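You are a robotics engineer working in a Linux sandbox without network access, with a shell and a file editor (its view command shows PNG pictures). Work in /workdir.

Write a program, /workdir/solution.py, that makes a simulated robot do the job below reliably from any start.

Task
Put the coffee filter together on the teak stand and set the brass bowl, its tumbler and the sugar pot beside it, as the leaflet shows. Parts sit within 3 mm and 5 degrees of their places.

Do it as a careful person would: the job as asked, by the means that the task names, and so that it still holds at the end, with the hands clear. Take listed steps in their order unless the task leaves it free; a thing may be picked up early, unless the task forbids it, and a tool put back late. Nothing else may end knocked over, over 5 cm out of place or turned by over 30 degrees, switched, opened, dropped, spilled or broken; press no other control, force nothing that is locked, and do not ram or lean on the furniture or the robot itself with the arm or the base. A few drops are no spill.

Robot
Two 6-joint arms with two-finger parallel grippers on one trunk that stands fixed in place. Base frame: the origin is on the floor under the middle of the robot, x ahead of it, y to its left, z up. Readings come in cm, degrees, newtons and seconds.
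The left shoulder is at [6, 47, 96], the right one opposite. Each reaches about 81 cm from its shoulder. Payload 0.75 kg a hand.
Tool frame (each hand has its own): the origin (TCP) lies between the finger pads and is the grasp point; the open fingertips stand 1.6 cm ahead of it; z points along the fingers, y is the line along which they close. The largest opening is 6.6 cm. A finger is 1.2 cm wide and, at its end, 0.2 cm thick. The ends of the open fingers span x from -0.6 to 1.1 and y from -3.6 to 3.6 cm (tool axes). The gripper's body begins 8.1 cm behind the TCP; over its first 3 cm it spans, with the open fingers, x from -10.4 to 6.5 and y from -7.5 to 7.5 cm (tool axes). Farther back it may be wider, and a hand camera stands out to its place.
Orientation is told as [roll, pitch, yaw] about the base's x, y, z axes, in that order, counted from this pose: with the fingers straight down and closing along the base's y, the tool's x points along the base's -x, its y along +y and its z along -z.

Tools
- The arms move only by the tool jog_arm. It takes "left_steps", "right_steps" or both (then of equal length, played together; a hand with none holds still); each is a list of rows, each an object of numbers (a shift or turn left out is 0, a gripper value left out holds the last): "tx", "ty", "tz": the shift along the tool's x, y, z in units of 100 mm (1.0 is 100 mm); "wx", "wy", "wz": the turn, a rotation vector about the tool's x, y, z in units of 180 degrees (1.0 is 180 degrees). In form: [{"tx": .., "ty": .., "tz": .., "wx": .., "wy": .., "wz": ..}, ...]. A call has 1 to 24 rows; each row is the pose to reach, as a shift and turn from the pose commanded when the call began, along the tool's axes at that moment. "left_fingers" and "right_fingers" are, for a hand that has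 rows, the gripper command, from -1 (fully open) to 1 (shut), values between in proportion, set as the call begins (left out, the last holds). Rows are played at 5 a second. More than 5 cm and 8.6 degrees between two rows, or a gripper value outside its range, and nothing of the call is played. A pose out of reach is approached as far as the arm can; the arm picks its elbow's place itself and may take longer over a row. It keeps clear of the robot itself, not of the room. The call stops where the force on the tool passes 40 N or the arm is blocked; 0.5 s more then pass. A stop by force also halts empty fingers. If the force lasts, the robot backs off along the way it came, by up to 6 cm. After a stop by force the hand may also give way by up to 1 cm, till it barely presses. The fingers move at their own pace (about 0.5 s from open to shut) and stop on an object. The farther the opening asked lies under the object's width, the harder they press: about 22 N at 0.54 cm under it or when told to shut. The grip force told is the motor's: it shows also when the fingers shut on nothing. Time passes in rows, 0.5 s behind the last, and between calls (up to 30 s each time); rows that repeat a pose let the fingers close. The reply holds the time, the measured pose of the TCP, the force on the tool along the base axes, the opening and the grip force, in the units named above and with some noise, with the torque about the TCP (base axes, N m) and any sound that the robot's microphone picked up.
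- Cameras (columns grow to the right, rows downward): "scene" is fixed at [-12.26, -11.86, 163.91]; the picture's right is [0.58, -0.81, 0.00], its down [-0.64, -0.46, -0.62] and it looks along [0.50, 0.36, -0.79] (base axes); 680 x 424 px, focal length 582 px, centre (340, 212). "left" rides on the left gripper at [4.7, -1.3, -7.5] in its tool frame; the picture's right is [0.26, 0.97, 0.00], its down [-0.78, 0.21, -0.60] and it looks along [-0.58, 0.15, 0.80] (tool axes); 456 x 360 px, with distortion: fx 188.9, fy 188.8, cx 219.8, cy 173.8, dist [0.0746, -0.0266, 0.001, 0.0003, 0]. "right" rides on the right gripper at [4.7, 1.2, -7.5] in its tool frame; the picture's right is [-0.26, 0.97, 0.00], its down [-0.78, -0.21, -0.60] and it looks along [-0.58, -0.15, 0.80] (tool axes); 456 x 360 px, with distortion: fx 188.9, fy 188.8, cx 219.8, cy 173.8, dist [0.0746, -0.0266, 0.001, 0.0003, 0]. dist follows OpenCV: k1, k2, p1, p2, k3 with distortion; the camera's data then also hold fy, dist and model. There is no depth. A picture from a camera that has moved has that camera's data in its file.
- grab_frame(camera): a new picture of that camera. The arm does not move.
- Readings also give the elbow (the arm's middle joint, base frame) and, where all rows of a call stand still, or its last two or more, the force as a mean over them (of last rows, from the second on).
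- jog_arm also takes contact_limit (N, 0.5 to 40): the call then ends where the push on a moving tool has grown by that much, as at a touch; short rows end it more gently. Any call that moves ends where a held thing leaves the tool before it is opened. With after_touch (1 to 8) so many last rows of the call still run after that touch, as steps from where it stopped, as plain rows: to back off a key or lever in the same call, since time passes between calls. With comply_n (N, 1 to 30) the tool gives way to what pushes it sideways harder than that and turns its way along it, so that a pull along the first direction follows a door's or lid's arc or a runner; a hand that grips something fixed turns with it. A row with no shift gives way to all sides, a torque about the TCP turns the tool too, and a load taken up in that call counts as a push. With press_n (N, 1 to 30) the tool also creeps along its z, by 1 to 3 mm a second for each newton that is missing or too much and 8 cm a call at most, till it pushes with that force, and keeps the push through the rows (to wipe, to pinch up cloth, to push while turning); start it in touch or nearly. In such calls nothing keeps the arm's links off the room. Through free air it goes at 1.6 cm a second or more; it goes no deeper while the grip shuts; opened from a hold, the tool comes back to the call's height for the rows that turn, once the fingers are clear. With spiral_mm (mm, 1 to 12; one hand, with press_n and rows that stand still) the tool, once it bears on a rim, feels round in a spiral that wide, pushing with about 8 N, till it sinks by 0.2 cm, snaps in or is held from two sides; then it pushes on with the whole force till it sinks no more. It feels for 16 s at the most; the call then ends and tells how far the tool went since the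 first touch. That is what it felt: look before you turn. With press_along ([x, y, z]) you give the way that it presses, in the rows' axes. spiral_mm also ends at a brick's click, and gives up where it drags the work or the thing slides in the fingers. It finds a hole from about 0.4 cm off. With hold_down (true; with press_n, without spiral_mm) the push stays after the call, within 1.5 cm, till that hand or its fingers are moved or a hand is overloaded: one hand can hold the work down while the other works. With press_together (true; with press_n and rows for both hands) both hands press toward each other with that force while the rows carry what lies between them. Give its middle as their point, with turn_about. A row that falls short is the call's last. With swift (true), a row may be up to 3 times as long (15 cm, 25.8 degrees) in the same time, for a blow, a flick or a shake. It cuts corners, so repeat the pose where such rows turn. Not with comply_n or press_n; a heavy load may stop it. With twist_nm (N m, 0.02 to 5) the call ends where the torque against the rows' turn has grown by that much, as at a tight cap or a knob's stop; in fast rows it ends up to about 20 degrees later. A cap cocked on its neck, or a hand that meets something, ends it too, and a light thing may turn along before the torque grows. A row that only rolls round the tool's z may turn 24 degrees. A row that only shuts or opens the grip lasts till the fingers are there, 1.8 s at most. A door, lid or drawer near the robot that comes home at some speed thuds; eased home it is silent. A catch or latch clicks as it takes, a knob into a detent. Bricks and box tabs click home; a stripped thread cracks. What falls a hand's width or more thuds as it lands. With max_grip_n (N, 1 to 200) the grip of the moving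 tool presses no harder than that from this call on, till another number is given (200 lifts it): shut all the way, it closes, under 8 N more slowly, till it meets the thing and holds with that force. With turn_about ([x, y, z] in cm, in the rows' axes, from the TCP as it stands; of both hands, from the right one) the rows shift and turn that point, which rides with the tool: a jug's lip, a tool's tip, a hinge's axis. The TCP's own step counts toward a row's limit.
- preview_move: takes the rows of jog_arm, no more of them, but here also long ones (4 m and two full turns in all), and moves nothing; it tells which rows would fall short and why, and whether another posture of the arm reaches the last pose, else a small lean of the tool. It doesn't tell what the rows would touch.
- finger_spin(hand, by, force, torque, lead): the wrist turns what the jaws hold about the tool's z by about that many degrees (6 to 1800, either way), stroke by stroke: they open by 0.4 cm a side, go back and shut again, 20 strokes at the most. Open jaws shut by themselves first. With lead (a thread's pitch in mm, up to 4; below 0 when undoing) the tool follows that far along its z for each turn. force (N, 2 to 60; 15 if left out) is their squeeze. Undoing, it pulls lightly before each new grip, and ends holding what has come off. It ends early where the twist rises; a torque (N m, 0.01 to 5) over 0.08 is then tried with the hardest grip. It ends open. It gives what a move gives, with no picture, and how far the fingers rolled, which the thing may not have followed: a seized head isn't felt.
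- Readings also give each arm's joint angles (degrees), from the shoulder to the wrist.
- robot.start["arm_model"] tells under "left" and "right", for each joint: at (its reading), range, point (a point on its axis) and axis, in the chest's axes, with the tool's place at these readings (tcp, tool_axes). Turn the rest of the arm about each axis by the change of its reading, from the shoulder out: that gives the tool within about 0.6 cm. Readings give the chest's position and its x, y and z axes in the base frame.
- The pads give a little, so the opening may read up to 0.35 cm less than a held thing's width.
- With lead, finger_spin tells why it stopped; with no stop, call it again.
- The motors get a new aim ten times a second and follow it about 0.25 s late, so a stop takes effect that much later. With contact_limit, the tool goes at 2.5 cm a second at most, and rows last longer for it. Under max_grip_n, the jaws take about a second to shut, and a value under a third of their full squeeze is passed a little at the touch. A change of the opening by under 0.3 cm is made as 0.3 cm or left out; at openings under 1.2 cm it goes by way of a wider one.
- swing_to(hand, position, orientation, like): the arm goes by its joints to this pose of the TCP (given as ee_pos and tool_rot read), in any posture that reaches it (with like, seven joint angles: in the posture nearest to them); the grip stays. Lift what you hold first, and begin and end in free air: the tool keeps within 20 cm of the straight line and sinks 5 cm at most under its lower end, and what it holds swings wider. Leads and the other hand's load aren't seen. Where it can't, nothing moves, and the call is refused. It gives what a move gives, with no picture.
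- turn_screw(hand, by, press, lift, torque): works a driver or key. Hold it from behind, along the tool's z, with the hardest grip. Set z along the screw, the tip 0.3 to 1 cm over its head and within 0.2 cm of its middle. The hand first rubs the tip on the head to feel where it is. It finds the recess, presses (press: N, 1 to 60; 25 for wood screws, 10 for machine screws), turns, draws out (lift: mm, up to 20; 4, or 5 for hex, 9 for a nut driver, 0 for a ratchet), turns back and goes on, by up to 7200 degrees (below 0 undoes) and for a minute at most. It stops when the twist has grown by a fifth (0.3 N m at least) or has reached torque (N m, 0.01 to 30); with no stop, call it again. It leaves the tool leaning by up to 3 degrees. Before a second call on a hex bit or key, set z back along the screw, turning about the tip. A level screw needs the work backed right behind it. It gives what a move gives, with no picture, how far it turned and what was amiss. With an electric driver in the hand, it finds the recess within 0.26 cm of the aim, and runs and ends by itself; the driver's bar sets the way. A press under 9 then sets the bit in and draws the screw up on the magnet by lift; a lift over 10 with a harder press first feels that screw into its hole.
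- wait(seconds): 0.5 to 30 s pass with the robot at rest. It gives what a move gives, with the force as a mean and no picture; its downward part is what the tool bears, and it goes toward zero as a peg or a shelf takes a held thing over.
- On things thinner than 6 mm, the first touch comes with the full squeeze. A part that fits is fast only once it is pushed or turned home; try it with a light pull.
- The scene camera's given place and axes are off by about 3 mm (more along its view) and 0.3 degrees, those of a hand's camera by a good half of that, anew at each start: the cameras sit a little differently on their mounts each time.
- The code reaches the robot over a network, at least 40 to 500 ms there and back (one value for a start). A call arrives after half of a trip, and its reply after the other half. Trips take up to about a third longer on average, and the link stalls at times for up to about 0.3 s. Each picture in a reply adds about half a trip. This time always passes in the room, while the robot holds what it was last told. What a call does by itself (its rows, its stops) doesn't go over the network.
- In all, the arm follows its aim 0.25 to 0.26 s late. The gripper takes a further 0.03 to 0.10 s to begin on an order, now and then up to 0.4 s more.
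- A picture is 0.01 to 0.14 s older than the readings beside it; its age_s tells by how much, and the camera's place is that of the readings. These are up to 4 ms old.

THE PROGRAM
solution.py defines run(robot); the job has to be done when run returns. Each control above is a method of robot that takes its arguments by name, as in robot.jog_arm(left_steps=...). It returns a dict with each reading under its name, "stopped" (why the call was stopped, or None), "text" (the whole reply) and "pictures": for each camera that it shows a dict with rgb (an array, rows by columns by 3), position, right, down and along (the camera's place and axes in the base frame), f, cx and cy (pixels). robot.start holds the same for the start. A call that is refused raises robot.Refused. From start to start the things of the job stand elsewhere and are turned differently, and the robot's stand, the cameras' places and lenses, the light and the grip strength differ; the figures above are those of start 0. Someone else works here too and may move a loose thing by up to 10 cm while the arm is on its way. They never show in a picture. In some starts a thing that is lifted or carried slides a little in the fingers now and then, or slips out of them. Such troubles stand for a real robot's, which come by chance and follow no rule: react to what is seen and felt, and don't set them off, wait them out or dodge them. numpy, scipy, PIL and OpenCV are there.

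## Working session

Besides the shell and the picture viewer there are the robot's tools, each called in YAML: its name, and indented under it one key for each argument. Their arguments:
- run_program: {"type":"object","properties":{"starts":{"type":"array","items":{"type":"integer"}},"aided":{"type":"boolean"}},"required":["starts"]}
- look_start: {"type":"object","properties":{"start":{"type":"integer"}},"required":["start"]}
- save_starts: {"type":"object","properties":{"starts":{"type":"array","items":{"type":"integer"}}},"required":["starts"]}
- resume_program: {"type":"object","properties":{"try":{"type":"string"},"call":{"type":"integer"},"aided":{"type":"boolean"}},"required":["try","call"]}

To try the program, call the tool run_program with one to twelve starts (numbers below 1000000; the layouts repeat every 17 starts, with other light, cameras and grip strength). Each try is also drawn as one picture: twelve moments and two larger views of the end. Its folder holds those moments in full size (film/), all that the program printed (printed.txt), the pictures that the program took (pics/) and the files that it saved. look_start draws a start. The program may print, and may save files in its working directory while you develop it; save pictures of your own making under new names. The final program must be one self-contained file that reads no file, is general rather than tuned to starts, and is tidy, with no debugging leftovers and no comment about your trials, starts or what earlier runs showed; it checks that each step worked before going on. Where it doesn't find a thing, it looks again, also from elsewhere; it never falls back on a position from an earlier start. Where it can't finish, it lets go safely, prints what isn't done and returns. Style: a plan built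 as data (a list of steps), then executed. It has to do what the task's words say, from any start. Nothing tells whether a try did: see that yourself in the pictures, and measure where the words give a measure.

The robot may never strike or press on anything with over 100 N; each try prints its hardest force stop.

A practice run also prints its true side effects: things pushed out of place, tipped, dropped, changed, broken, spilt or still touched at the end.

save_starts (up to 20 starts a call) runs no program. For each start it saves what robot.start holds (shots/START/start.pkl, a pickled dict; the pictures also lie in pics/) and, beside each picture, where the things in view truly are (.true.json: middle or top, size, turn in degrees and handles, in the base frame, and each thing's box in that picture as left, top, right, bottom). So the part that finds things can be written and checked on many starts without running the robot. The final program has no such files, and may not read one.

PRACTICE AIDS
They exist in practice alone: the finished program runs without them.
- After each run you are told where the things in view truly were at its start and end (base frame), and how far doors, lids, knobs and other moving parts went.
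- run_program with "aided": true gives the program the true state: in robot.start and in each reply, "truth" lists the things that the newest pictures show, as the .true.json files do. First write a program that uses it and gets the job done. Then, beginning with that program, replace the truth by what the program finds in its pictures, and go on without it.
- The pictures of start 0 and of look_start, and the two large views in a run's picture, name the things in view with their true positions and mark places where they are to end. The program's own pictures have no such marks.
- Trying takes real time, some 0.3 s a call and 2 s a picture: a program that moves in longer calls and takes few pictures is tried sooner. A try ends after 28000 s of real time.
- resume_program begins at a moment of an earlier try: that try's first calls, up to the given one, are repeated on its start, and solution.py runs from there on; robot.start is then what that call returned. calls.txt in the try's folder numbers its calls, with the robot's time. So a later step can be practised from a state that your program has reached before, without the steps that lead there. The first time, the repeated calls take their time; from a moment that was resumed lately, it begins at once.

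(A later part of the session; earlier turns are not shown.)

```bash
cd /workdir; cat src/1_* src/2_*
```

```text
"""Put the coffee filter together on its stand and set bowl, tumbler and sugar pot beside it.

The stand is the reference for everything: each picture of it tells where the camera, and so
the soft arm, truly is.  Parts are found by colour and outline, measured by fitting their edges,
measured again in the hand, and lowered into their seats in small corrected moves.
Lengths are in cm, angles in degrees, places in the base frame.
"""
import copy
import itertools
import operator
from collections import Counter, namedtuple
from contextlib import suppress
from functools import partial

import cv2
import numpy as np
from scipy.linalg import block_diag
from scipy.ndimage import gaussian_filter1d
from scipy.spatial.transform import Rotation

TABLE = 76.0
WIDE_OPEN = 6.6
HOVER = 5.5
HEADROOM = 1.2
FINGERTIP = 1.6
UP = np.array([0.0, 0.0, 1.0])
FINGERS_DOWN = np.diag([-1.0, 1.0, -1.0])


class Trouble(Exception):
    """Something did not work out; the step may be tried again."""


# ---------------------------------------------------------------------------------- geometry

def turn(degrees):
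    """Rotation matrices of rotation vectors."""
    flat = Rotation.from_rotvec(np.radians(degrees).reshape(-1, 3))
    return flat.as_matrix().reshape(np.shape(degrees) + (3,))


def angles(rotation):
    """Rotation vectors of rotation matrices."""
    flat = Rotation.from_matrix(rotation.reshape(-1, 3, 3))
    return np.degrees(flat.as_rotvec()).reshape(rotation.shape[:-1])


def frame(place, rotation=np.eye(3)):
    matrix = np.zeros(np.broadcast_shapes(np.shape(place)[:-1], rotation.shape[:-2]) + (4, 4))
    matrix[..., :3, :3], matrix[..., :3, 3], matrix[..., 3, 3] = rotation, place, 1
    return matrix


def nudge(step):
    """The frame of a shift and a rotation vector."""
    return frame(step[..., :3], turn(step[..., 3:6]))


def step_of(matrix):
    return np.concatenate([matrix[..., :3, 3], angles(matrix[..., :3, :3])], -1)


def inverse(matrix):
    return np.linalg.inv(matrix)


def carry(matrix, points):
    """Points of a frame, told in the frame around it."""
    return points @ np.swapaxes(matrix[..., :3, :3], -1, -2) + matrix[..., None, :3, 3]


def tool_frame(pose):
    """The frame of [x, y, z, roll, pitch, yaw], as the robot counts these."""
    pose = np.asarray(pose, float)
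    flat = Rotation.from_euler('xyz', pose[..., 3:].reshape(-1, 3), degrees=True)
    return frame(pose[..., :3], flat.as_matrix().reshape(pose.shape[:-1] + (3, 3)) @ FINGERS_DOWN)


def tool_pose(matrix):
    flat = Rotation.from_matrix(matrix[..., :3, :3].reshape(-1, 3, 3) @ FINGERS_DOWN)
    places = matrix[..., :3, 3]
    return np.concatenate([places, flat.as_euler('xyz', degrees=True).reshape(places.shape)], -1)


def wound(poses, yaw):
    """The same poses with their yaws counted to within half a turn of this one."""
    return poses + np.multiply.outer(np.round((yaw - poses[..., 5]) / 360), [0, 0, 0, 0, 0, 360])


def length(vectors):
    return np.linalg.norm(vectors, axis=-1)


def unit(vectors):
    return vectors / (length(vectors)[..., None] + 1e-12)


def tilt_of(matrix):
    return np.degrees(np.arccos(np.clip(matrix[..., 2, 2], -1, 1)))


def raised(poses, height):
    return poses + np.multiply.outer(height, [0, 0, 1, 0, 0, 0])


def bearing(vectors):
    return np.degrees(np.arctan2(vectors[..., 1], vectors[..., 0]))


def flat_on_table(matrix):
    return frame(np.r_[matrix[:2, 3], TABLE], turn(UP * bearing(matrix[:3, 0])))


def ring(radius, z, count=72, centre=(0, 0)):
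    """A closed anticlockwise polygon."""
    angle = np.linspace(0, 2 * np.pi, count + 1)
    return np.c_[centre[0] + radius * np.cos(angle), centre[1] + radius * np.sin(angle),
                 np.full(count + 1, z)]


# ------------------------------------------------------------------------------------ things

class Shape:
    """Something that can be fitted to a picture; eyes and points are told in its own frame."""

    def edges(self, eye):
        """Pairs of a polyline and a sign: 1 if it is brighter to its left, -1 if darker, or 0."""
        raise NotImplementedError

    def hides(self, points, eye, margin):
        return np.zeros(len(points), bool)


class Stand(Shape):
    name = 'teak stand'
    corner = half_depth, half_width, height = 5.0, 14.0, 1.8
    recesses = {'left': (9.6, 3.1), 'middle': (0.0, 3.58), 'right': (-9.6, 2.78)}

    def edges(self, eye):
        corners = np.array([[-1, -1, 1], [1, -1, 1], [1, 1, 1], [-1, 1, 1]]) * self.corner
        sides = [(np.linspace(start, end, int(2.2 * length(end - start))), 1)
                 for start, end in zip(corners, np.roll(corners, -1, 0))]
        return sides + [(ring(radius, self.height - 0.05, 60, (0, y)), -1)
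                        for y, radius in self.recesses.values()]


class Grip:
    """How a part is held: by its outside, knob or wall, which is `width` wide, at a height on
    the part and `depth` behind the fingertips, the hand leaning by no more than `lean`.

    Fingers that are rolled by `roll` touch a wall under its lip too.
    """
    PLAY = {'outside': [0.25, 0.04, 0.25, 0.4, 2, 0.4], 'knob': [0.2, 0.05, 0.2, 1.2, 2, 1.2],
            'wall': [0.25, 0.15, 0.25, 3, 3, 2]}

    def __init__(self, kind, width, height, depth=FINGERTIP, roll=0, lean=40):
        self.kind, self.width, self.height = kind, width, height
        self.depth, self.roll, self.lean = depth, roll, lean
        self.contact, self.play = np.array([0.28, 0, FINGERTIP - depth]), self.PLAY[kind]
        lip, self.sides = (depth / 4, (-1, 1)) if kind == 'wall' else (0, (0,))
        self.gape, self.slack = np.minimum(width + lip + np.array([2.0, 1.1]), WIDE_OPEN)

    def fits(self, opening):
        return -min(0.4, self.width / 2) < opening - self.width < 0.4

    def slides(self, hold, down):
        """The frames that a part may pass through on its way out of the fingers.

        A pinched wall swings round as its lip nears the fingertips, until it hangs by the lip.
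        """
        down = unit(down * [1, 0, 1])
        if self.kind != 'wall':
            return frame(np.outer(np.arange(0.7, 3.6, 0.7), down)) @ hold
        left = np.r_[np.arange(self.depth - 0.7, 1, -0.7), 0.8, 0.45, 0.25, 0.12, 0.02]
        swing = np.degrees(np.arctan(0.45 / left) - np.arctan(0.45 / self.depth))
        swing = turn(np.outer(swing, np.cross([0, np.sign(hold[1, 3]), 0], down)))
        lips = self.contact + np.outer(self.depth - left, down)
        return frame(lips, swing) @ frame(-self.contact) @ hold

    def before_fingers(self, points, side):
        """For points of a part held on this side of the TCP: which finger can't hide them."""
        if self.kind == 'wall':
            return np.tile([side > 0, side < 0], (len(points), 1))
        return np.tile((points[:, 2:] > self.height) | (self.kind == 'outside'), 2)


class Turned(Shape):
    """A round shape whose `profile` lists (radius, height), with its grips, the best first."""

    def __init__(self, name, colour, grips, profile):
        self.name, self.colour, self.grips = name, colour, grips
        self.profile = np.array(profile, float)
        self.radius, self.height = self.profile.max(0)
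        self.hull = np.vstack([ring(radius, z, 8) for radius, z in profile])
        self.middle = self.height / 2 * UP

    def distance(self, points):
        """How far points are from the cylinder around it."""
        x, y, z = np.moveaxis(points - self.middle, -1, 0)
        return np.hypot(np.maximum(0, np.hypot(x, y) - self.radius),
                        np.maximum(0, np.abs(z) - self.height / 2))

    def tipped(self, tilt, axis):
        """Its frame when it is tilted about a level axis and just touches the level 0."""
        cos, sin = np.cos(np.radians(tilt)), np.sin(np.radians(tilt))
        return frame(UP * (self.profile @ [sin, -cos]).max(), turn(tilt * np.asarray(axis)))


class Part(Turned):
    """An upright part, which is recognised where its likeness is at least `sure`.

    `rings` lists (radius, height, bead, sign), where a bead is the radius of a rolled edge,
    negative for its inner outline.  One sees in down to `floor`.  `lying` tells the tilt at which
    it comes to rest if it falls over, and how it is gripped then.
    """

    def __init__(self, name, colour, sure, grips, profile, rings, floor=np.inf, lying=None):
        super().__init__(name, colour, grips, profile)
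        self.sure, self.rings, self.floor = sure, rings, floor
        self.toppled = lying and Toppled(self, *lying)
        self.discs = np.vstack([np.linspace(low, high, 2 + int(high[1] - low[1]))
                                for low, high in zip(profile, profile[1:])])

    def leans(self, grip):
        """The angles between its axis and the fingers that may serve for a grip."""
        return range(10, -grip.lean - 1, -5)

    def clearance(self, grip):
        """How far the hand must rise from a grip to be clear of the part."""
        return self.height - grip.height + grip.depth + 0.8

    def edges(self, eye):
        lines = []
        for radius, z, bead, sign in self.rings:
            line = ring(radius, z, int(12 + 22 * radius))
            outward = np.cross(np.cross(UP, line), eye - line)
            lines.append((line + bead * unit(outward), sign))
        return lines

    def hides(self, points, eye, margin):
        radius, z = self.discs.T
        rise = eye[2] - points[:, 2:]
        share = (z - points[:, 2:]) / np.where(np.abs(rise) < 1e-6, 1e-6, rise)
        crossing = points[:, None, :2] + share[..., None] * (eye - points)[:, None, :2]
        beyond = length(crossing) - radius
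        between = (z > points[:, 2:] + 0.3) & (share > 0) & (share < 1)
        looks_in = (points[:, 2] > self.floor) & ~(between & (beyond > -0.3)).any(1)
        return (between & (beyond < margin)).any(1) & ~looks_in


class Toppled(Turned):
    """A part that has fallen over, and shows its outline and the near halves of its rims."""

    def __init__(self, part, tilt, grip):
        super().__init__(part.name, 'brass' if part.colour == 'brass' else 'steel', [grip],
                         part.profile)
        self.tilt = tilt

    def leans(self, grip):
        return np.outer([-1, 1], self.tilt + np.arange(-60, 11, 10)).ravel()

    def clearance(self, grip):
        return grip.width / 2 + grip.depth + 0.8

    def edges(self, eye):
        lines = [ring(radius, z, int(6 + 15 * radius)) for radius, z in self.profile]
        for low, high in zip(self.profile, self.profile[1:]):
            (radius, z), (flare, rise) = low, high - low
            if rise > 0.5:
                wall = np.linspace(low, high, int(3 * rise) + 3)[1:]
                cos = np.clip((radius + flare / rise * (eye[2] - z)) / length(eye[:2]), -1, 1)
                for angle in np.arctan2(eye[1], eye[0]) + np.arccos(cos) * np.array([-1, 1]):
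                    lines.append(wall[:, [0, 0, 1]] * [np.cos(angle), np.sin(angle), 1])
        return [(line, 0) for line in lines]

    def hides(self, points, eye, margin):
        rays = points + np.multiply.outer(np.geomspace(0.1, 10, 40), unit(eye - points))
        radius = np.interp(rays[..., 2], *self.profile.T[::-1], left=-1, right=-1)
        return (length(rays[..., :2]) < radius + margin).any(0)


class Fingers(Shape):
    """The two fingers at an opening, in the tool's frame."""
    outline = np.array([[[1.9, 2.225, -3.4], [0.845, 0.263, 1.6]],
                        [[0.8, 0.024, 1.6], [-0.2, 0.024, 1.6]],
                        [[-0.103, 0.012, 1.6], [-2.555, 0.664, -5.4]],
                        [[0.027, 0.254, -0.8], [-1.445, 0.645, -5.0]]])
    blade = np.array([[0.82, 0, 1.6], [0.85, 0.26, 1.6], [-0.15, 0, 1.6], [-0.15, 0.26, 1.6],
                      [2.2, 0.6, -5], [2.25, 2.85, -5], [-2.7, 0.7, -5.8], [-2.7, 2.9, -5.8]])
    root = np.array([[x, y, z] for y in (0, 2.9) for x, z in (
        (2.3, -4.4), (2.9, -5.2), (2.9, -6.2), (-1.3, -5.8), (-1.3, -8.5), (2, -8))])

    def __init__(self, opening):
        self.opening = opening

    def on_side(self, points, side):
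        return (points + [0, self.opening / 2, 0]) * [1, side, 1]

    def edges(self, eye):
        return [(np.linspace(*self.on_side(edge, side), count)[2:-1], -side) for side in (-1, 1)
                for edge, count in zip(self.outline, (30, 16, 30, 20))]

    def hulls(self, side):
        return [self.on_side(hull, side) for hull in (self.blade, self.root)]


class Body:
    """A shape at a pose that is known to within a spread of shifts, and of turns about a pivot."""

    def __init__(self, shape, pose, spread, pivot=None):
        self.shape, self.pose, self.spread, self.pivot = shape, pose, spread, pivot

    @property
    def place(self):
        return self.pose[:3, 3]

    def distance(self, points):
        return self.shape.distance(carry(inverse(self.pose), points))

    def moved(self, step):
        pivot = self.place if self.pivot is None else self.pivot
        return frame(pivot) @ nudge(step) @ frame(-pivot) @ self.pose


class Load(Body):
    """A part in the hand, in the tool's frame; `match` tells how well it showed there at first."""

    def __init__(self, shape, grip, hold):
        super().__init__(shape, hold, grip.play, grip.contact)
        self.grip, self.grasped, self.match = grip, hold, 1.0
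        self.clearance = shape.clearance(grip)


STAND = Stand()
LOWER_POT = Part('lower pot', 'steel', 0.6, [Grip('outside', 5.8, 3.4), Grip('outside', 5.8, 4.6)],
                 profile=[(2.9, 0), (2.9, 6.0)],
                 rings=[(2.82, 5.92, 0.06, 1), (2.67, 5.92, -0.06, -1), (2.88, 0.08, 0, 1)],
                 lying=(90, Grip('outside', 5.8, 3.0)))
UPPER_POT = Part('upper pot', 'dark', 0.6, [Grip('outside', 5.8, 4.6), Grip('outside', 5.8, 5.8)],
                 profile=[(2.5, 0), (2.5, 1.0), (2.9, 1.01), (2.9, 7.2)],
                 rings=[(2.82, 7.15, 0.06, 1), (2.66, 7.15, -0.06, -1)], floor=2.5,
                 lying=(90, Grip('outside', 5.8, 4.0)))
PLUNGER = Part('plunger', 'steel', 0.8, [Grip('knob', 1.2, 3.4, depth=1.1)],
               profile=[(2.45, 0), (2.45, 0.25), (0.2, 0.26), (0.2, 2.8), (0.6, 2.81), (0.6, 3.95)],
               rings=[(2.41, 0.25, 0.05, 1), (0.56, 3.95, 0, 1)],
               lying=(117, Grip('knob', 1.2, 3.4, depth=0.35)))
LID = Part('lid', 'steel', 0.7, [Grip('knob', 1.7, 2.2, depth=0.5)],
           profile=[(3.17, 0), (3.1, 1.15), (0.85, 1.5), (0.85, 2.7)],
           rings=[(3.03, 1.12, 0.05, 1), (3.1, 0.22, 0.08, 1)],
           lying=(145, Grip('outside', 6.3, 0.5, depth=0.6)))
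BOWL = Part('brass bowl', 'brass', 0.6, [Grip('wall', 0.55, 3.9, depth=2.55, roll=14, lean=30)],
            profile=[(3.35, 0), (3.95, 3.8), (4.4, 3.81), (4.4, 4.0)],
            rings=[(4.4, 4.0, 0, 1), (3.86, 3.97, 0, 0), (3.4, 0.1, 0, 0)])
TUMBLER = Part('brass tumbler', 'brass', 0.6, [Grip('wall', 0.5, 7.3, depth=3.6, roll=6, lean=15),
                                               Grip('wall', 0.55, 7.3, depth=2.1, roll=12)],
               profile=[(2.05, 0), (2.8, 7.2), (3.2, 7.21), (3.2, 7.4)],
               rings=[(3.2, 7.4, 0, 1), (2.73, 7.38, 0, 0), (2.05, 0.04, 0, 0)],
               lying=(81, Grip('outside', 5.0, 4.3)))
SUGAR_POT = Part('sugar pot', 'white', 0.8, [Grip('outside', 5.2, 2.8)],
                 profile=[(2.6, 0), (2.6, 4.2)],
                 rings=[(2.5, 4.12, 0.1, 1), (2.59, 0.08, 0, 1)],
                 lying=(90, Grip('outside', 5.2, 2.3)))

# Each step sets a part into a recess of the stand, or onto the `seat` that stands in that recess.
# Its foot ends `level` above the table and is guided for the last `depth` of the way down.
Step = namedtuple('Step', 'part recess seat level depth')
PLAN = [Step(LOWER_POT, 'left', None, level=1.0, depth=0.8),
        Step(UPPER_POT, 'left', LOWER_POT, level=6.0, depth=1.0),
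        Step(PLUNGER, 'left', UPPER_POT, level=9.0, depth=4.2),
        Step(LID, 'left', UPPER_POT, level=12.25, depth=0.95),
        Step(BOWL, 'middle', None, level=1.0, depth=0.8),
        Step(TUMBLER, 'middle', BOWL, level=1.4, depth=0.0),
        Step(SUGAR_POT, 'right', None, level=1.0, depth=0.8)]
```

```bash
cd /workdir; cat src/3_*
```

```text
# ------------------------------------------------------------------------------------ vision

class Picture:
    """A picture with its lens; `pose` is the best knowledge of where it was taken from."""

    def __init__(self, data):
        self.rgb = data['rgb'].astype(np.float32)
        self.tone = cv2.GaussianBlur(np.sqrt(self.rgb + 4), (0, 0), 0.6)
        axes = np.array([data['right'], data['down'], data['along']]).T
        self.pose = frame(data['position'], Rotation.from_matrix(axes).as_matrix())
        self.focal = np.array([data['f'], data.get('fy', data['f'])])
        self.centre = np.array([data['cx'], data['cy']])
        self.distortion = data.get('dist', np.zeros(5))
        self.clear = np.zeros(self.rgb.shape[:2] + (2,), np.uint8)
        self.clear[3:-3, 3:-3] = 1

    def pixels(self, points):
        """Where points of the camera's frame show."""
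        k1, k2, p1, p2 = self.distortion[:4]
        x, y = np.moveaxis(points[..., :2] / np.maximum(points[..., 2:], 0.05), -1, 0)
        r2 = np.minimum(x * x + y * y, 2.6)
        gain = 1 + k1 * r2 + k2 * r2 * r2
        x, y = np.clip(x, -9, 9), np.clip(y, -9, 9)
        return self.centre + self.focal * np.stack(
            [x * gain + 2 * p1 * x * y + p2 * (r2 + 2 * x * x),
             y * gain + 2 * p2 * x * y + p1 * (r2 + 2 * y * y)], -1)

    def hide(self, corners, finger):
        """Marks a convex piece of a finger, given in the camera's frame, as blocking the view."""
        lines = np.linspace(corners[:, None], corners[None], 8).reshape(-1, 3)
        lines = lines[lines[:, 2] > 0.3]
        hull = cv2.convexHull(self.pixels(lines).round().astype(np.int32))
        mask = self.clear[..., finger].copy()
        cv2.fillConvexPoly(mask, hull, 0)
        self.clear[..., finger] = cv2.polylines(mask, [hull], True, 0, 7)

    def shows(self, pixels, before=False):
        """Which pixels show the room, or else a finger that the thing looked for lies before."""
        middle = np.array(self.rgb.shape[1::-1]) / 2
        return ((np.abs(pixels - middle) < middle - 3).all(-1)
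                & ((sample(self.clear, pixels, cv2.INTER_NEAREST) > 0) | before).all(-1))


def sample(image, pixels, mode=cv2.INTER_LINEAR):
    return cv2.remap(image, pixels.astype(np.float32), None, mode)


class EdgeFit:
    """Moves a shape until its edges lie on those of a picture.

    `view` maps a stack of parameter vectors to the shape's frames as the camera sees them, and
    `blockers` lists other shapes with such a frame.  A `held` shape is partly before the fingers.
    Afterwards `count` tells how many edge points show and `match` how well they fit, from 0 to 1.
    """

    def __init__(self, picture, shape, view, blockers=(), held=None):
        self.picture, self.shape, self.view = picture, shape, view
        self.blockers, self.held = blockers, held
        self.match, self.count = 0.0, 0

    @property
    def refuted(self):
        """Enough of the shape should show, but it doesn't."""
        return self.count > 30 and self.match < 0.4

    def linearise(self, values, root):
        """Lists the visible edge points and how each moves across its edge with the values."""
        views = self.view(np.vstack([values, values + 1e-3 * root.T]))
        eye = inverse(views[0])[:3, 3]
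        lines = self.shape.edges(eye)
        points = np.vstack([line[:-1] for line, _ in lines])
        ahead = np.vstack([line[:-1] + 0.01 * np.diff(line, axis=0) for line, _ in lines])
        signs = np.concatenate([np.full(len(line) - 1, sign) for line, sign in lines])
        before = (self.held.grip.before_fingers(points, self.held.place[1]) if self.held
                  else np.zeros((len(points), 2), bool))
        seen = carry(views, points)
        pixels = self.picture.pixels(seen)
        along = self.picture.pixels(carry(views[0], ahead)) - pixels[0]
        normals = unit(along[:, ::-1] * [1, -1])
        slopes = ((pixels[1:] - pixels[0]) * normals).sum(-1).T / 1e-3
        shown = ((seen[0, :, 2] > 0.5 * length(seen[0])) & self.picture.shows(pixels[:1], before)[0]
                 & ~self.shape.hides(points, eye, -0.03))
        for other, view in self.blockers:
            back = inverse(view)
            shown &= ~other.hides(carry(back, seen[0]), back[:3, 3], 0.2)
        self.at, self.normals, self.slopes, self.signs, self.before = (
            column[shown] for column in (pixels[0], normals, slopes, signs, before))

    def contrast(self, reach):
        """The edge strength at half-pixel offsets across each edge point."""
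        offsets = np.arange(-reach - 0.75, reach + 0.76, 0.5)
        across = self.at[:, None] + offsets[:, None] * self.normals[:, None]
        sideways = 1.2 * self.normals[:, None, ::-1] * [1, -1]
        tone = sum(sample(self.picture.tone, across + k * sideways, cv2.INTER_CUBIC)
                   for k in (-1, 0, 1))
        slope = (tone[:, 3:] - tone[:, :-3]) / 4.5
        usable = self.picture.shows((across[:, 3:] + across[:, :-3]) / 2, self.before[:, None])
        usable &= self.signs[:, None] * slope[..., 1] >= 0
        return offsets[:-3] + 0.75, length(slope) * usable

    def search(self, scale, start):
        """Samples ever narrower clouds of changes for the one with the most edge under it."""
        reach = 3 * scale * np.percentile(length(self.slopes), 90)
        _, weights, axes = np.linalg.svd(self.slopes, full_matrices=False)
        axes = axes[scale * weights > 0.15 * np.sqrt(len(self.slopes))]
        if reach < 3 or not len(axes):
            return 0
        offsets, strength = self.contrast(int(min(reach, 45)) + 2)
        strength = strength / (strength + 0.5)
        slopes, rows = self.slopes @ axes.T, np.arange(len(self.slopes))
        mean, cloud = np.zeros(len(axes)), np.eye(len(axes)) * scale ** 2
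        random = np.random.default_rng(0)
        for _ in range(8):
            blur = np.sqrt(np.median(((slopes @ cloud) * slopes).sum(1)))
            smooth = gaussian_filter1d(strength, max(0.5, 0.5 * blur), axis=1)
            trials = random.multivariate_normal(mean, cloud, 2000)
            columns = np.clip(((trials @ slopes.T - offsets[0]) * 2).round(), 0, len(offsets) - 1)
            scores = smooth[rows, columns.astype(int)].sum(1)
            costs = 0.3 * (length(start + trials @ axes) / max(scale, 1)) ** 2
            best = trials[np.argsort(costs - scores)[:60]]
            mean, cloud = best.mean(0), 1.3 * np.atleast_2d(np.cov(best.T))
        return mean @ axes

    def refine(self, reach, start):
        """A robust least-squares step towards the nearest edges."""
        offsets, strength = self.contrast(reach + 0.5)
        rows, last = np.arange(len(strength)), len(offsets) - 2
        peak = np.clip((strength * np.exp(-0.5 * (offsets / reach) ** 2)).argmax(1), 1, last)
        for _ in range(2):
            before, here, after = (strength[rows, peak + k] for k in (-1, 0, 1))
            peak = np.clip(peak + (after > here) - (before > here), 1, last)
        before, here, after = (strength[rows, peak + k] for k in (-1, 0, 1))
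        trust = (here >= np.maximum(np.maximum(before, after), 0.15)) * here / (here + 0.4)
        bend = np.minimum(before - 2 * here + after, -1e-6)
        found = offsets[peak] + 0.25 * (before - after) / bend
        change = np.zeros(len(start))
        for _ in range(5):
            misses = found - self.slopes @ change
            weights = trust * np.clip(1 - (misses / reach) ** 2, 0, 1) ** 2 / 0.7 ** 2
            self.information = self.slopes.T @ (weights[:, None] * self.slopes) + np.eye(len(start))
            change = np.linalg.solve(self.information, self.slopes.T @ (weights * found) - start)
        self.support = trust * (np.abs(misses) < 1)
        return change

    def solve(self, values, covariance, rounds=((0.3,), (1, 0.3), (2.5, 0.8, 0.3))):
        """The best values and their covariance, looked for near first and then farther off."""
        variances, axes = np.linalg.eigh(covariance)
        root = (axes * np.sqrt(np.abs(variances)))[:, variances > 1e-10]
        best, result = -np.inf, (values, covariance)
        for scales in rounds:
            moved = np.zeros(root.shape[1])
            for stage, size in ([(self.search, scale) for scale in scales]
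                                + [(self.refine, reach) for reach in (2.5, 2, 1.5, 1.5)]):
                self.linearise(values + root @ moved, root)
                if len(self.slopes) < 12:
                    break
                moved += stage(size, moved)
            else:
                score = (self.support - 0.3).sum() - 0.2 * moved @ moved
                if score > best:
                    best, self.count = score, len(self.slopes)
                    self.match = self.support.sum() / (self.count + 5)
                    result = values + root @ moved, root @ np.linalg.solve(self.information, root.T)
            if self.count < 30:
                break
        return result


class JointFit(EdgeFit):
    """Fits a body to several pictures at once."""

    def __init__(self, pictures, body, others):
        super().__init__(None, body.shape, body.moved)
        rooms = [inverse(picture.pose) for picture in pictures]
        self.fits = [EdgeFit(picture, body.shape, lambda steps, room=room: room @ body.moved(steps),
                             [(other.shape, room @ other.pose) for other in others])
                     for picture, room in zip(pictures, rooms)]

    def linearise(self, values, root):
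        for fit in self.fits:
            fit.linearise(values, root)
        self.slopes = np.vstack([fit.slopes for fit in self.fits])

    def contrast(self, reach):
        offsets, strengths = zip(*(fit.contrast(reach) for fit in self.fits if len(fit.slopes)))
        return offsets[0], np.vstack(strengths)
```

```bash
cd /workdir; cat src/4_* src/5_*
```

```text
def ramp(values, low, high):
    return np.clip((values - low) / (high - low), 0, 1)


class TopView:
    """A picture laid flat on a level plane over the table, with its colours told apart."""
    per_cm = 3
    grid = np.moveaxis(np.mgrid[12:80:1 / per_cm, -50:62:1 / per_cm], 0, -1)

    def __init__(self, picture, height):
        self.picture = picture
        seen = carry(inverse(picture.pose), self.points(height))
        self.pixels = picture.pixels(seen).astype(np.float32)
        self.known = (picture.shows(self.pixels) & (seen[..., 2] > 0.5 * length(seen))).astype(np.float32)
        rgb = sample(cv2.GaussianBlur(picture.rgb, (0, 0), 0.7), self.pixels)
        red, green, blue = np.moveaxis(rgb, -1, 0)
        warmth = (red - blue) / (np.maximum(red, blue) + 3)
        hue = (green - blue) / np.maximum(red - blue, 2)
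        wood = (warmth > 0.3) & (hue < 0.35) & (self.known > 0)
        light = green / (np.median(red[wood]) if wood.any() else 80)
        grey = ramp(np.abs(warmth + 0.07), 0.4, 0.25)
        self.colours = {
            'teak': ramp(warmth, 0.12, 0.25) * ramp(warmth, 0.85, 0.7)
            * ramp(hue, 0.27, 0.38) * ramp(hue, 0.72, 0.6),
            'brass': ramp(warmth, 0.6, 0.78) * ramp(hue, 0.3, 0.42),
            'steel': grey * ramp(light, 0.2, 0.4),
            'dark': ramp(light, 0.4, 0.2) * ramp(warmth, 0.6, 0.4),
            'white': grey * ramp(light, 0.9, 1.5)}

    @classmethod
    def points(cls, height):
        return np.dstack([cls.grid, np.full(cls.grid.shape[:2], TABLE + height)])

    def offsets(self, reach):
        count = int(reach * self.per_cm)
        return np.mgrid[-count:count + 1, -count:count + 1] / self.per_cm

    def mean(self, values, region):
        """The mean over a region round every place; what isn't seen counts as zero."""
        return cv2.filter2D((values * self.known).astype(np.float32), -1,
                            (region / region.sum()).astype(np.float32),
                            borderType=cv2.BORDER_CONSTANT)

    def shifted(self, layer, offset):
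        matrix = np.c_[np.eye(2), -offset[::-1] * self.per_cm]
        return cv2.warpAffine(layer, matrix, layer.shape[1::-1])

    def rim(self, radius):
        """How much brighter it is inside a circle round every place than outside, from -1 to 1."""
        tone, total = np.log(self.picture.rgb[..., 1] + 12), 0
        for direction in ring(1, 0, 24)[:-1, :2]:
            inner, outer = (sample(tone, self.shifted(self.pixels, direction * (radius + gap)))
                            for gap in (-0.17, 0.17))
            total += np.tanh((inner - outer) / 0.25) * self.shifted(self.known, direction * radius)
        return total / 24


def stand_guesses(picture):
    """Poses of the stand that the teak colour suggests, the likeliest first."""
    view = TopView(picture, STAND.height)
    teak, (x, y) = view.colours['teak'], view.offsets(18)
    guesses = []
    for yaw in range(-90, 90, 5):
        cos, sin = np.cos(np.radians(yaw)), np.sin(np.radians(yaw))
        beyond = np.maximum(np.abs(cos * x + sin * y) - STAND.half_depth,
                            np.abs(cos * y - sin * x) - STAND.half_width)
        score = (view.mean(teak - 0.3, beyond < 0)
                 - view.mean(teak - 0.3, (beyond > 0.5) & (beyond < 3)))
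        best = np.unravel_index(score.argmax(), score.shape)
        guesses.append((score[best], frame(np.r_[view.grid[best], TABLE], turn(UP * yaw))))
    return sorted(guesses, key=lambda guess: -guess[0])


def likeness(picture, part, level):
    """How much every place looks like the part standing at a level, and how much is in view."""
    height = part.rings[0][1]
    rims = [radius + bead for radius, z, bead, _ in part.rings if abs(z - height) < 0.3]
    radius = rims[0]
    view = TopView(picture, level + height)
    distance = np.hypot(*view.offsets(radius + 2))
    colour = view.colours[part.colour]
    score = np.mean([sign * view.rim(size) for size, sign in zip(rims, (1, -1))], 0)
    score += 0.6 * view.mean(colour - 0.5, distance < rims[-1] - 0.25)
    if part.colour != 'dark':
        score -= 0.3 * view.mean(colour, (distance > radius + 0.4) & (distance < radius + 1.2))
    if part is LID:
        knob = TopView(picture, level + part.height - 0.4)
        score += 0.4 * (knob.mean(knob.colours['dark'], distance < 0.7)
                        - 0.5 * knob.mean(1, distance < 0.7))
    return cv2.dilate(score.astype(np.float32), None), view.mean(1, distance < radius + 0.5)


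# --------------------------------------------------------------------------------------- arm

class Arm:
    """One arm, with running estimates of how it errs and of how its joints stick."""
    JOINTS = [0, 1, 3, 4, 5, 6]
    BASE, OFFSET, FLEX, PLAY, MOUNT = (slice(k, k + 6) for k in range(0, 30, 6))
    ERROR_SPREAD = np.array([1.5, 1.5, 0.7, 0.15, 0.15, 0.5,
                             1, 1, 1, 2.5, 2.5, 2.5,
                             0, 0.15, 0.15, 0.5, 0.5, 0.5,
                             0.08, 0.08, 0.08, 0.12, 0.12, 0.12,
                             0.17, 0.17, 0.35, 0.2, 0.2, 0.2])
    FRICTION = np.array([0.3, 0.55, 0.38, 0.25, 0.15, 0.25])

    def __init__(self, robot, side):
        self.robot, self.side, self.sign = robot, side, 1 if side == 'left' else -1
        start = robot.start
        model, chest = start['arm_model'][side], np.array(start['chest position'])
        self.home, self.limits, pivots, axes = (np.array(model[key], float)[self.JOINTS]
                                                for key in ('at', 'range', 'point', 'axis'))
        self.pivots, self.axes = pivots + chest, unit(axes)
        self.shoulder = self.pivots[1]
        self.home_tool = frame(model['tcp'] + chest, Rotation.from_matrix(
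            np.transpose(model['tool_axes'])).as_matrix())
        self.errors, self.covariance = np.zeros(30), np.diag(self.ERROR_SPREAD ** 2)
        self.lead = np.c_[np.zeros((6, 2)), self.FRICTION]
        self.lead_covariance = np.tile(np.diag([0.15, 0.1, 0.08]) ** 2, (6, 1, 1))
        self.read(start)
        self.mount = inverse(self.reading) @ Picture(start['pictures'][side]).pose
        self.parking = np.r_[self.shoulder + [19, -5 * self.sign, 14], 0, 0, 0]
        self.gate = np.r_[self.shoulder + [19, -20 * self.sign, 14], 0, 0, 0]
        self.last_seen, self.aim, self.held = self.joints, None, None
        self.mount_known = self.anchored = False

    @property
    def loaded(self):
        return self.held is not None and self.opening > 0.06

    def read(self, reply):
        self.reading = tool_frame(np.r_[reply[self.side + '_ee_pos'], reply[self.side + '_tool_rot']])
        self.opening = reply[self.side + '_opening']
        coarse = np.array(reply[self.side + '_joint angles'])[self.JOINTS]
        self.joints = self.solve(self.reading, coarse, lambda joints: self.chain(joints)[0])[0]

    def chain(self, joints):
        """The tool's frame, and the joints' pivots and axes, as the motors tell them."""
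        link, pivots, axes = frame(np.zeros(joints.shape[:-1] + (3,))), [], []
        for k, (pivot, axis) in enumerate(zip(self.pivots, self.axes)):
            pivots.append(link[..., :3, :3] @ pivot + link[..., :3, 3])
            axes.append(link[..., :3, :3] @ axis)
            rotation = turn((joints[..., k:k + 1] - self.home[k]) * axis)
            link = link @ frame(pivot - rotation @ pivot, rotation)
        return link @ self.home_tool, np.stack(pivots, -2), np.stack(axes, -2)

    def loads(self, joints):
        """Roughly the torque of gravity on each joint, in N m."""
        tool, pivots, axes = self.chain(joints)
        masses = ((0.8, pivots[..., 1:3, :].mean(-2), 1), (0.9, pivots[..., 3, :], 3),
                  (0.8, carry(tool, np.array([[-1.8, 0, -11]]))[..., 0, :], 5))
        return sum(-0.1 * mass * np.cross(axes, place[..., None, :] - pivots)[..., 2]
                   * (np.arange(6) <= last) for mass, place, last in masses)

    def tool(self, joints=None, errors=None):
        """Where the tool truly is."""
        joints = self.joints if joints is None else joints
        errors = self.errors if errors is None else errors
        bent = (joints + errors[..., self.OFFSET] + errors[..., self.PLAY]
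                + errors[..., self.FLEX] * self.loads(joints))
        base = frame(self.shoulder) @ nudge(errors[..., self.BASE]) @ frame(-self.shoulder)
        return base @ self.chain(bent)[0]

    def camera_on_tool(self, errors):
        return self.mount @ nudge(errors[..., self.MOUNT])

    def camera(self, errors):
        return self.tool(errors=errors) @ self.camera_on_tool(errors)

    def pose(self):
        """The true pose, with the yaw counted on so that it tells how the wrist is wound."""
        return wound(tool_pose(self.tool()), self.joints[5] - self.joints[0])

    def solve(self, targets, joints, forward):
        """Joint angles that bring `forward` to the targets, and how far it stays off."""
        for _ in range(25):
            now = forward(joints)
            miss = np.concatenate([targets[..., :3, 3] - now[..., :3, 3], 20 * np.radians(
                angles(targets[..., :3, :3] @ np.swapaxes(now[..., :3, :3], -1, -2)))], -1)
            if np.abs(miss).max() < 1e-3:
                break
            _, pivots, axes = self.chain(joints)
            rates = np.concatenate([np.cross(axes, now[..., None, :3, 3] - pivots), 20 * axes], -1)
            step = np.degrees(np.linalg.solve(rates @ np.swapaxes(rates, -1, -2) + 0.1 * np.eye(6),
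                                              rates @ miss[..., None])[..., 0])
            joints = joints + step * 20 / np.maximum(20, np.abs(step).max(-1, keepdims=True))
        return joints, length(miss)

    def joints_for(self, poses):
        """Joint angles for true poses, and the room left to the nearest joint limit."""
        targets = tool_frame(poses)
        wrist = targets[..., :3, 3] - 20 * targets[..., :3, 2] - self.shoulder
        waist = -bearing(wrist)
        guess = np.stack(np.broadcast_arrays(waist, 20, 70, 0, 80, waist + poses[..., 5]), -1)
        joints, miss = self.solve(targets, guess, self.tool)
        room = np.minimum(joints - self.limits[:, 0], self.limits[:, 1] - joints).min(-1)
        room = np.min([room, joints[..., 4] - 15, joints[..., 2] - 20], 0)
        return joints, np.where(miss < 0.02, room, -90)

    def anchor(self, camera):
        """Takes the likeliest errors that put the camera at this frame as a first estimate."""
        errors, noise = self.errors, np.diag(np.repeat([0.2, 0.4], 3) ** 2)
        for _ in range(3):
            misses = step_of(inverse(camera) @ self.camera(np.vstack([errors, errors + 1e-3 * np.eye(30)])))
            slopes = (misses[1:] - misses[0]).T / 1e-3
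            errors = self.errors + self.covariance @ slopes.T @ np.linalg.solve(
                slopes @ self.covariance @ slopes.T + noise, slopes @ (errors - self.errors) - misses[0])
        self.errors = errors

    def doubt(self):
        """Takes back some trust in the estimate, so that a wrong one can be put right."""
        spread = 0.2 * self.ERROR_SPREAD
        spread[self.MOUNT] = 0
        self.covariance, self.anchored = self.covariance + np.diag(spread ** 2), False

    def forget_play(self):
        """The play in the gears is taken up anew once the joints have moved."""
        keep = np.ones(30)
        keep[self.PLAY] = np.exp(-0.05 - np.abs(self.joints - self.last_seen).max() / 8)
        self.errors, self.last_seen = self.errors * keep, self.joints
        self.covariance = (self.covariance * np.outer(keep, keep)
                           + np.diag((1 - keep ** 2) * self.ERROR_SPREAD ** 2))

    def take_over(self):
        """Commands the pose where the arm stands, so that later rows count from a known one."""
        pose = tool_pose(self.reading)
        like = np.insert(self.joints, 2, 0.0)
        self.aim = self.reading
        with suppress(self.robot.Refused):
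            self.read(self.robot.swing_to(hand=self.side, position=pose[:3].tolist(),
                                          orientation=pose[3:].tolist(), like=like.tolist()))

    def play(self, aims, opening=None):
        """Plays commanded frames as rows."""
        for first in range(0, len(aims), 24):
            steps = step_of(inverse(self.aim) @ aims[first:first + 24]) / np.repeat([10, 180], 3)
            order = {self.side + '_steps': [dict(zip(('tx', 'ty', 'tz', 'wx', 'wy', 'wz'), row))
                                            for row in steps.tolist()]}
            if opening is not None:
                order[self.side + '_fingers'] = float(np.clip(1 - opening / 3.3, -1, 1))
            reply = self.robot.jog_arm(**order)
            self.aim = aims[first:first + 24][-1]
            self.read(reply)
            if reply['stopped'] or 'out of reach' in reply['text']:
                self.take_over()
                raise Trouble(f"the {self.side} arm was stopped: {reply['stopped']}")

    def grip(self, opening):
        if self.aim is None:
            self.take_over()
        self.play(np.array([self.aim] * 4), opening)

    def move(self, *waypoints, pace=3.0, free=True, opening=None):
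        """Follows straight lines through true poses, leading each joint by its sag and friction."""
        if self.aim is None:
            self.take_over()
        poses = spaced([self.pose(), *waypoints], pace)
        joints, room = self.joints_for(poses)
        if room.min() < -12 or (np.clip(joints, *self.limits.T) != joints).any():
            raise Trouble(f'the {self.side} arm does not reach')
        strides = np.diff(np.vstack([self.joints, joints]), axis=0)
        heading = np.clip(strides / 0.08, -1, 1)
        terms = np.stack([self.loads(joints), np.ones_like(joints), heading], -1)
        aims = joints + (terms * self.lead).sum(-1)
        before = self.joints
        self.play(self.chain(np.vstack([aims, aims[-1:]]))[0], opening)
        if free:
            self.learn_lead(terms[-1], aims[-1] - self.joints, np.abs(joints[-1] - before))

    def settle(self, target, tolerance, tries, point=(0, 0, 0)):
        """Repeats a small move until a point of the tool is where it should be; tells the miss."""
        for _ in range(tries):
            self.move(target, pace=1.5)
            miss = length(((self.tool() - tool_frame(target)) @ [*point, 1])[:3] * [1, 1, 0.6])
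            if miss < tolerance:
                break
        return miss

    def lower(self, target, height):
        """Goes down from a height to just under a pose, in stages, and no farther once caught."""
        for level in np.linspace(height, -0.2, int(np.ceil((height + 0.2) / 1.6)) + 1)[1:]:
            self.move(raised(target, level), pace=0.4, free=False)
            if self.pose()[2] > target[2] + level + 0.6:
                break

    def learn_lead(self, terms, lead, travel):
        for k in np.flatnonzero(travel > 0.1):
            covariance = self.lead_covariance[k] + np.diag([0, 0.02, 0.01]) ** 2
            noise = 0.15 + 0.03 * min(travel.max(), 10)
            gain = covariance @ terms[k] / (terms[k] @ covariance @ terms[k] + noise ** 2)
            self.lead[k] += gain * np.clip(lead[k] - terms[k] @ self.lead[k], -0.8, 0.8)
            self.lead_covariance[k] = covariance - np.outer(gain, terms[k] @ covariance)


def spaced(waypoints, pace):
    """Poses along the waypoints, `pace` cm or twice as many degrees apart, easing in and out."""
    waypoints = np.array(waypoints, float)
    legs = np.diff(waypoints, axis=0)
    rows = np.maximum(length(legs[:, :3]), length(legs[:, 3:]) / 2) / pace
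    poses = []
    for start, leg, count in zip(waypoints, legs, rows):
        ends = [0.2, 0.7] if count > 1.5 else []
        middle = np.linspace(0.7 * bool(ends), count - 0.7 * bool(ends),
                             1 + int(np.ceil(count - 1.4 * bool(ends))))[1:]
        shares = np.r_[ends, middle, [count - 0.2, count] if ends else []] / max(count, 1e-9)
        poses += [start + share * leg for share in (shares if len(shares) else [1])]
    return np.array(poses)


def stops(waypoints, stride):
    """The waypoints after the first, and poses between them at most `stride` apart on the level."""
    return [pose for start, end in zip(waypoints, waypoints[1:]) if length(end - start) > 0.1
            for pose in np.linspace(start, end, 2 + int(length((end - start)[:2]) / stride))[1:]]
```

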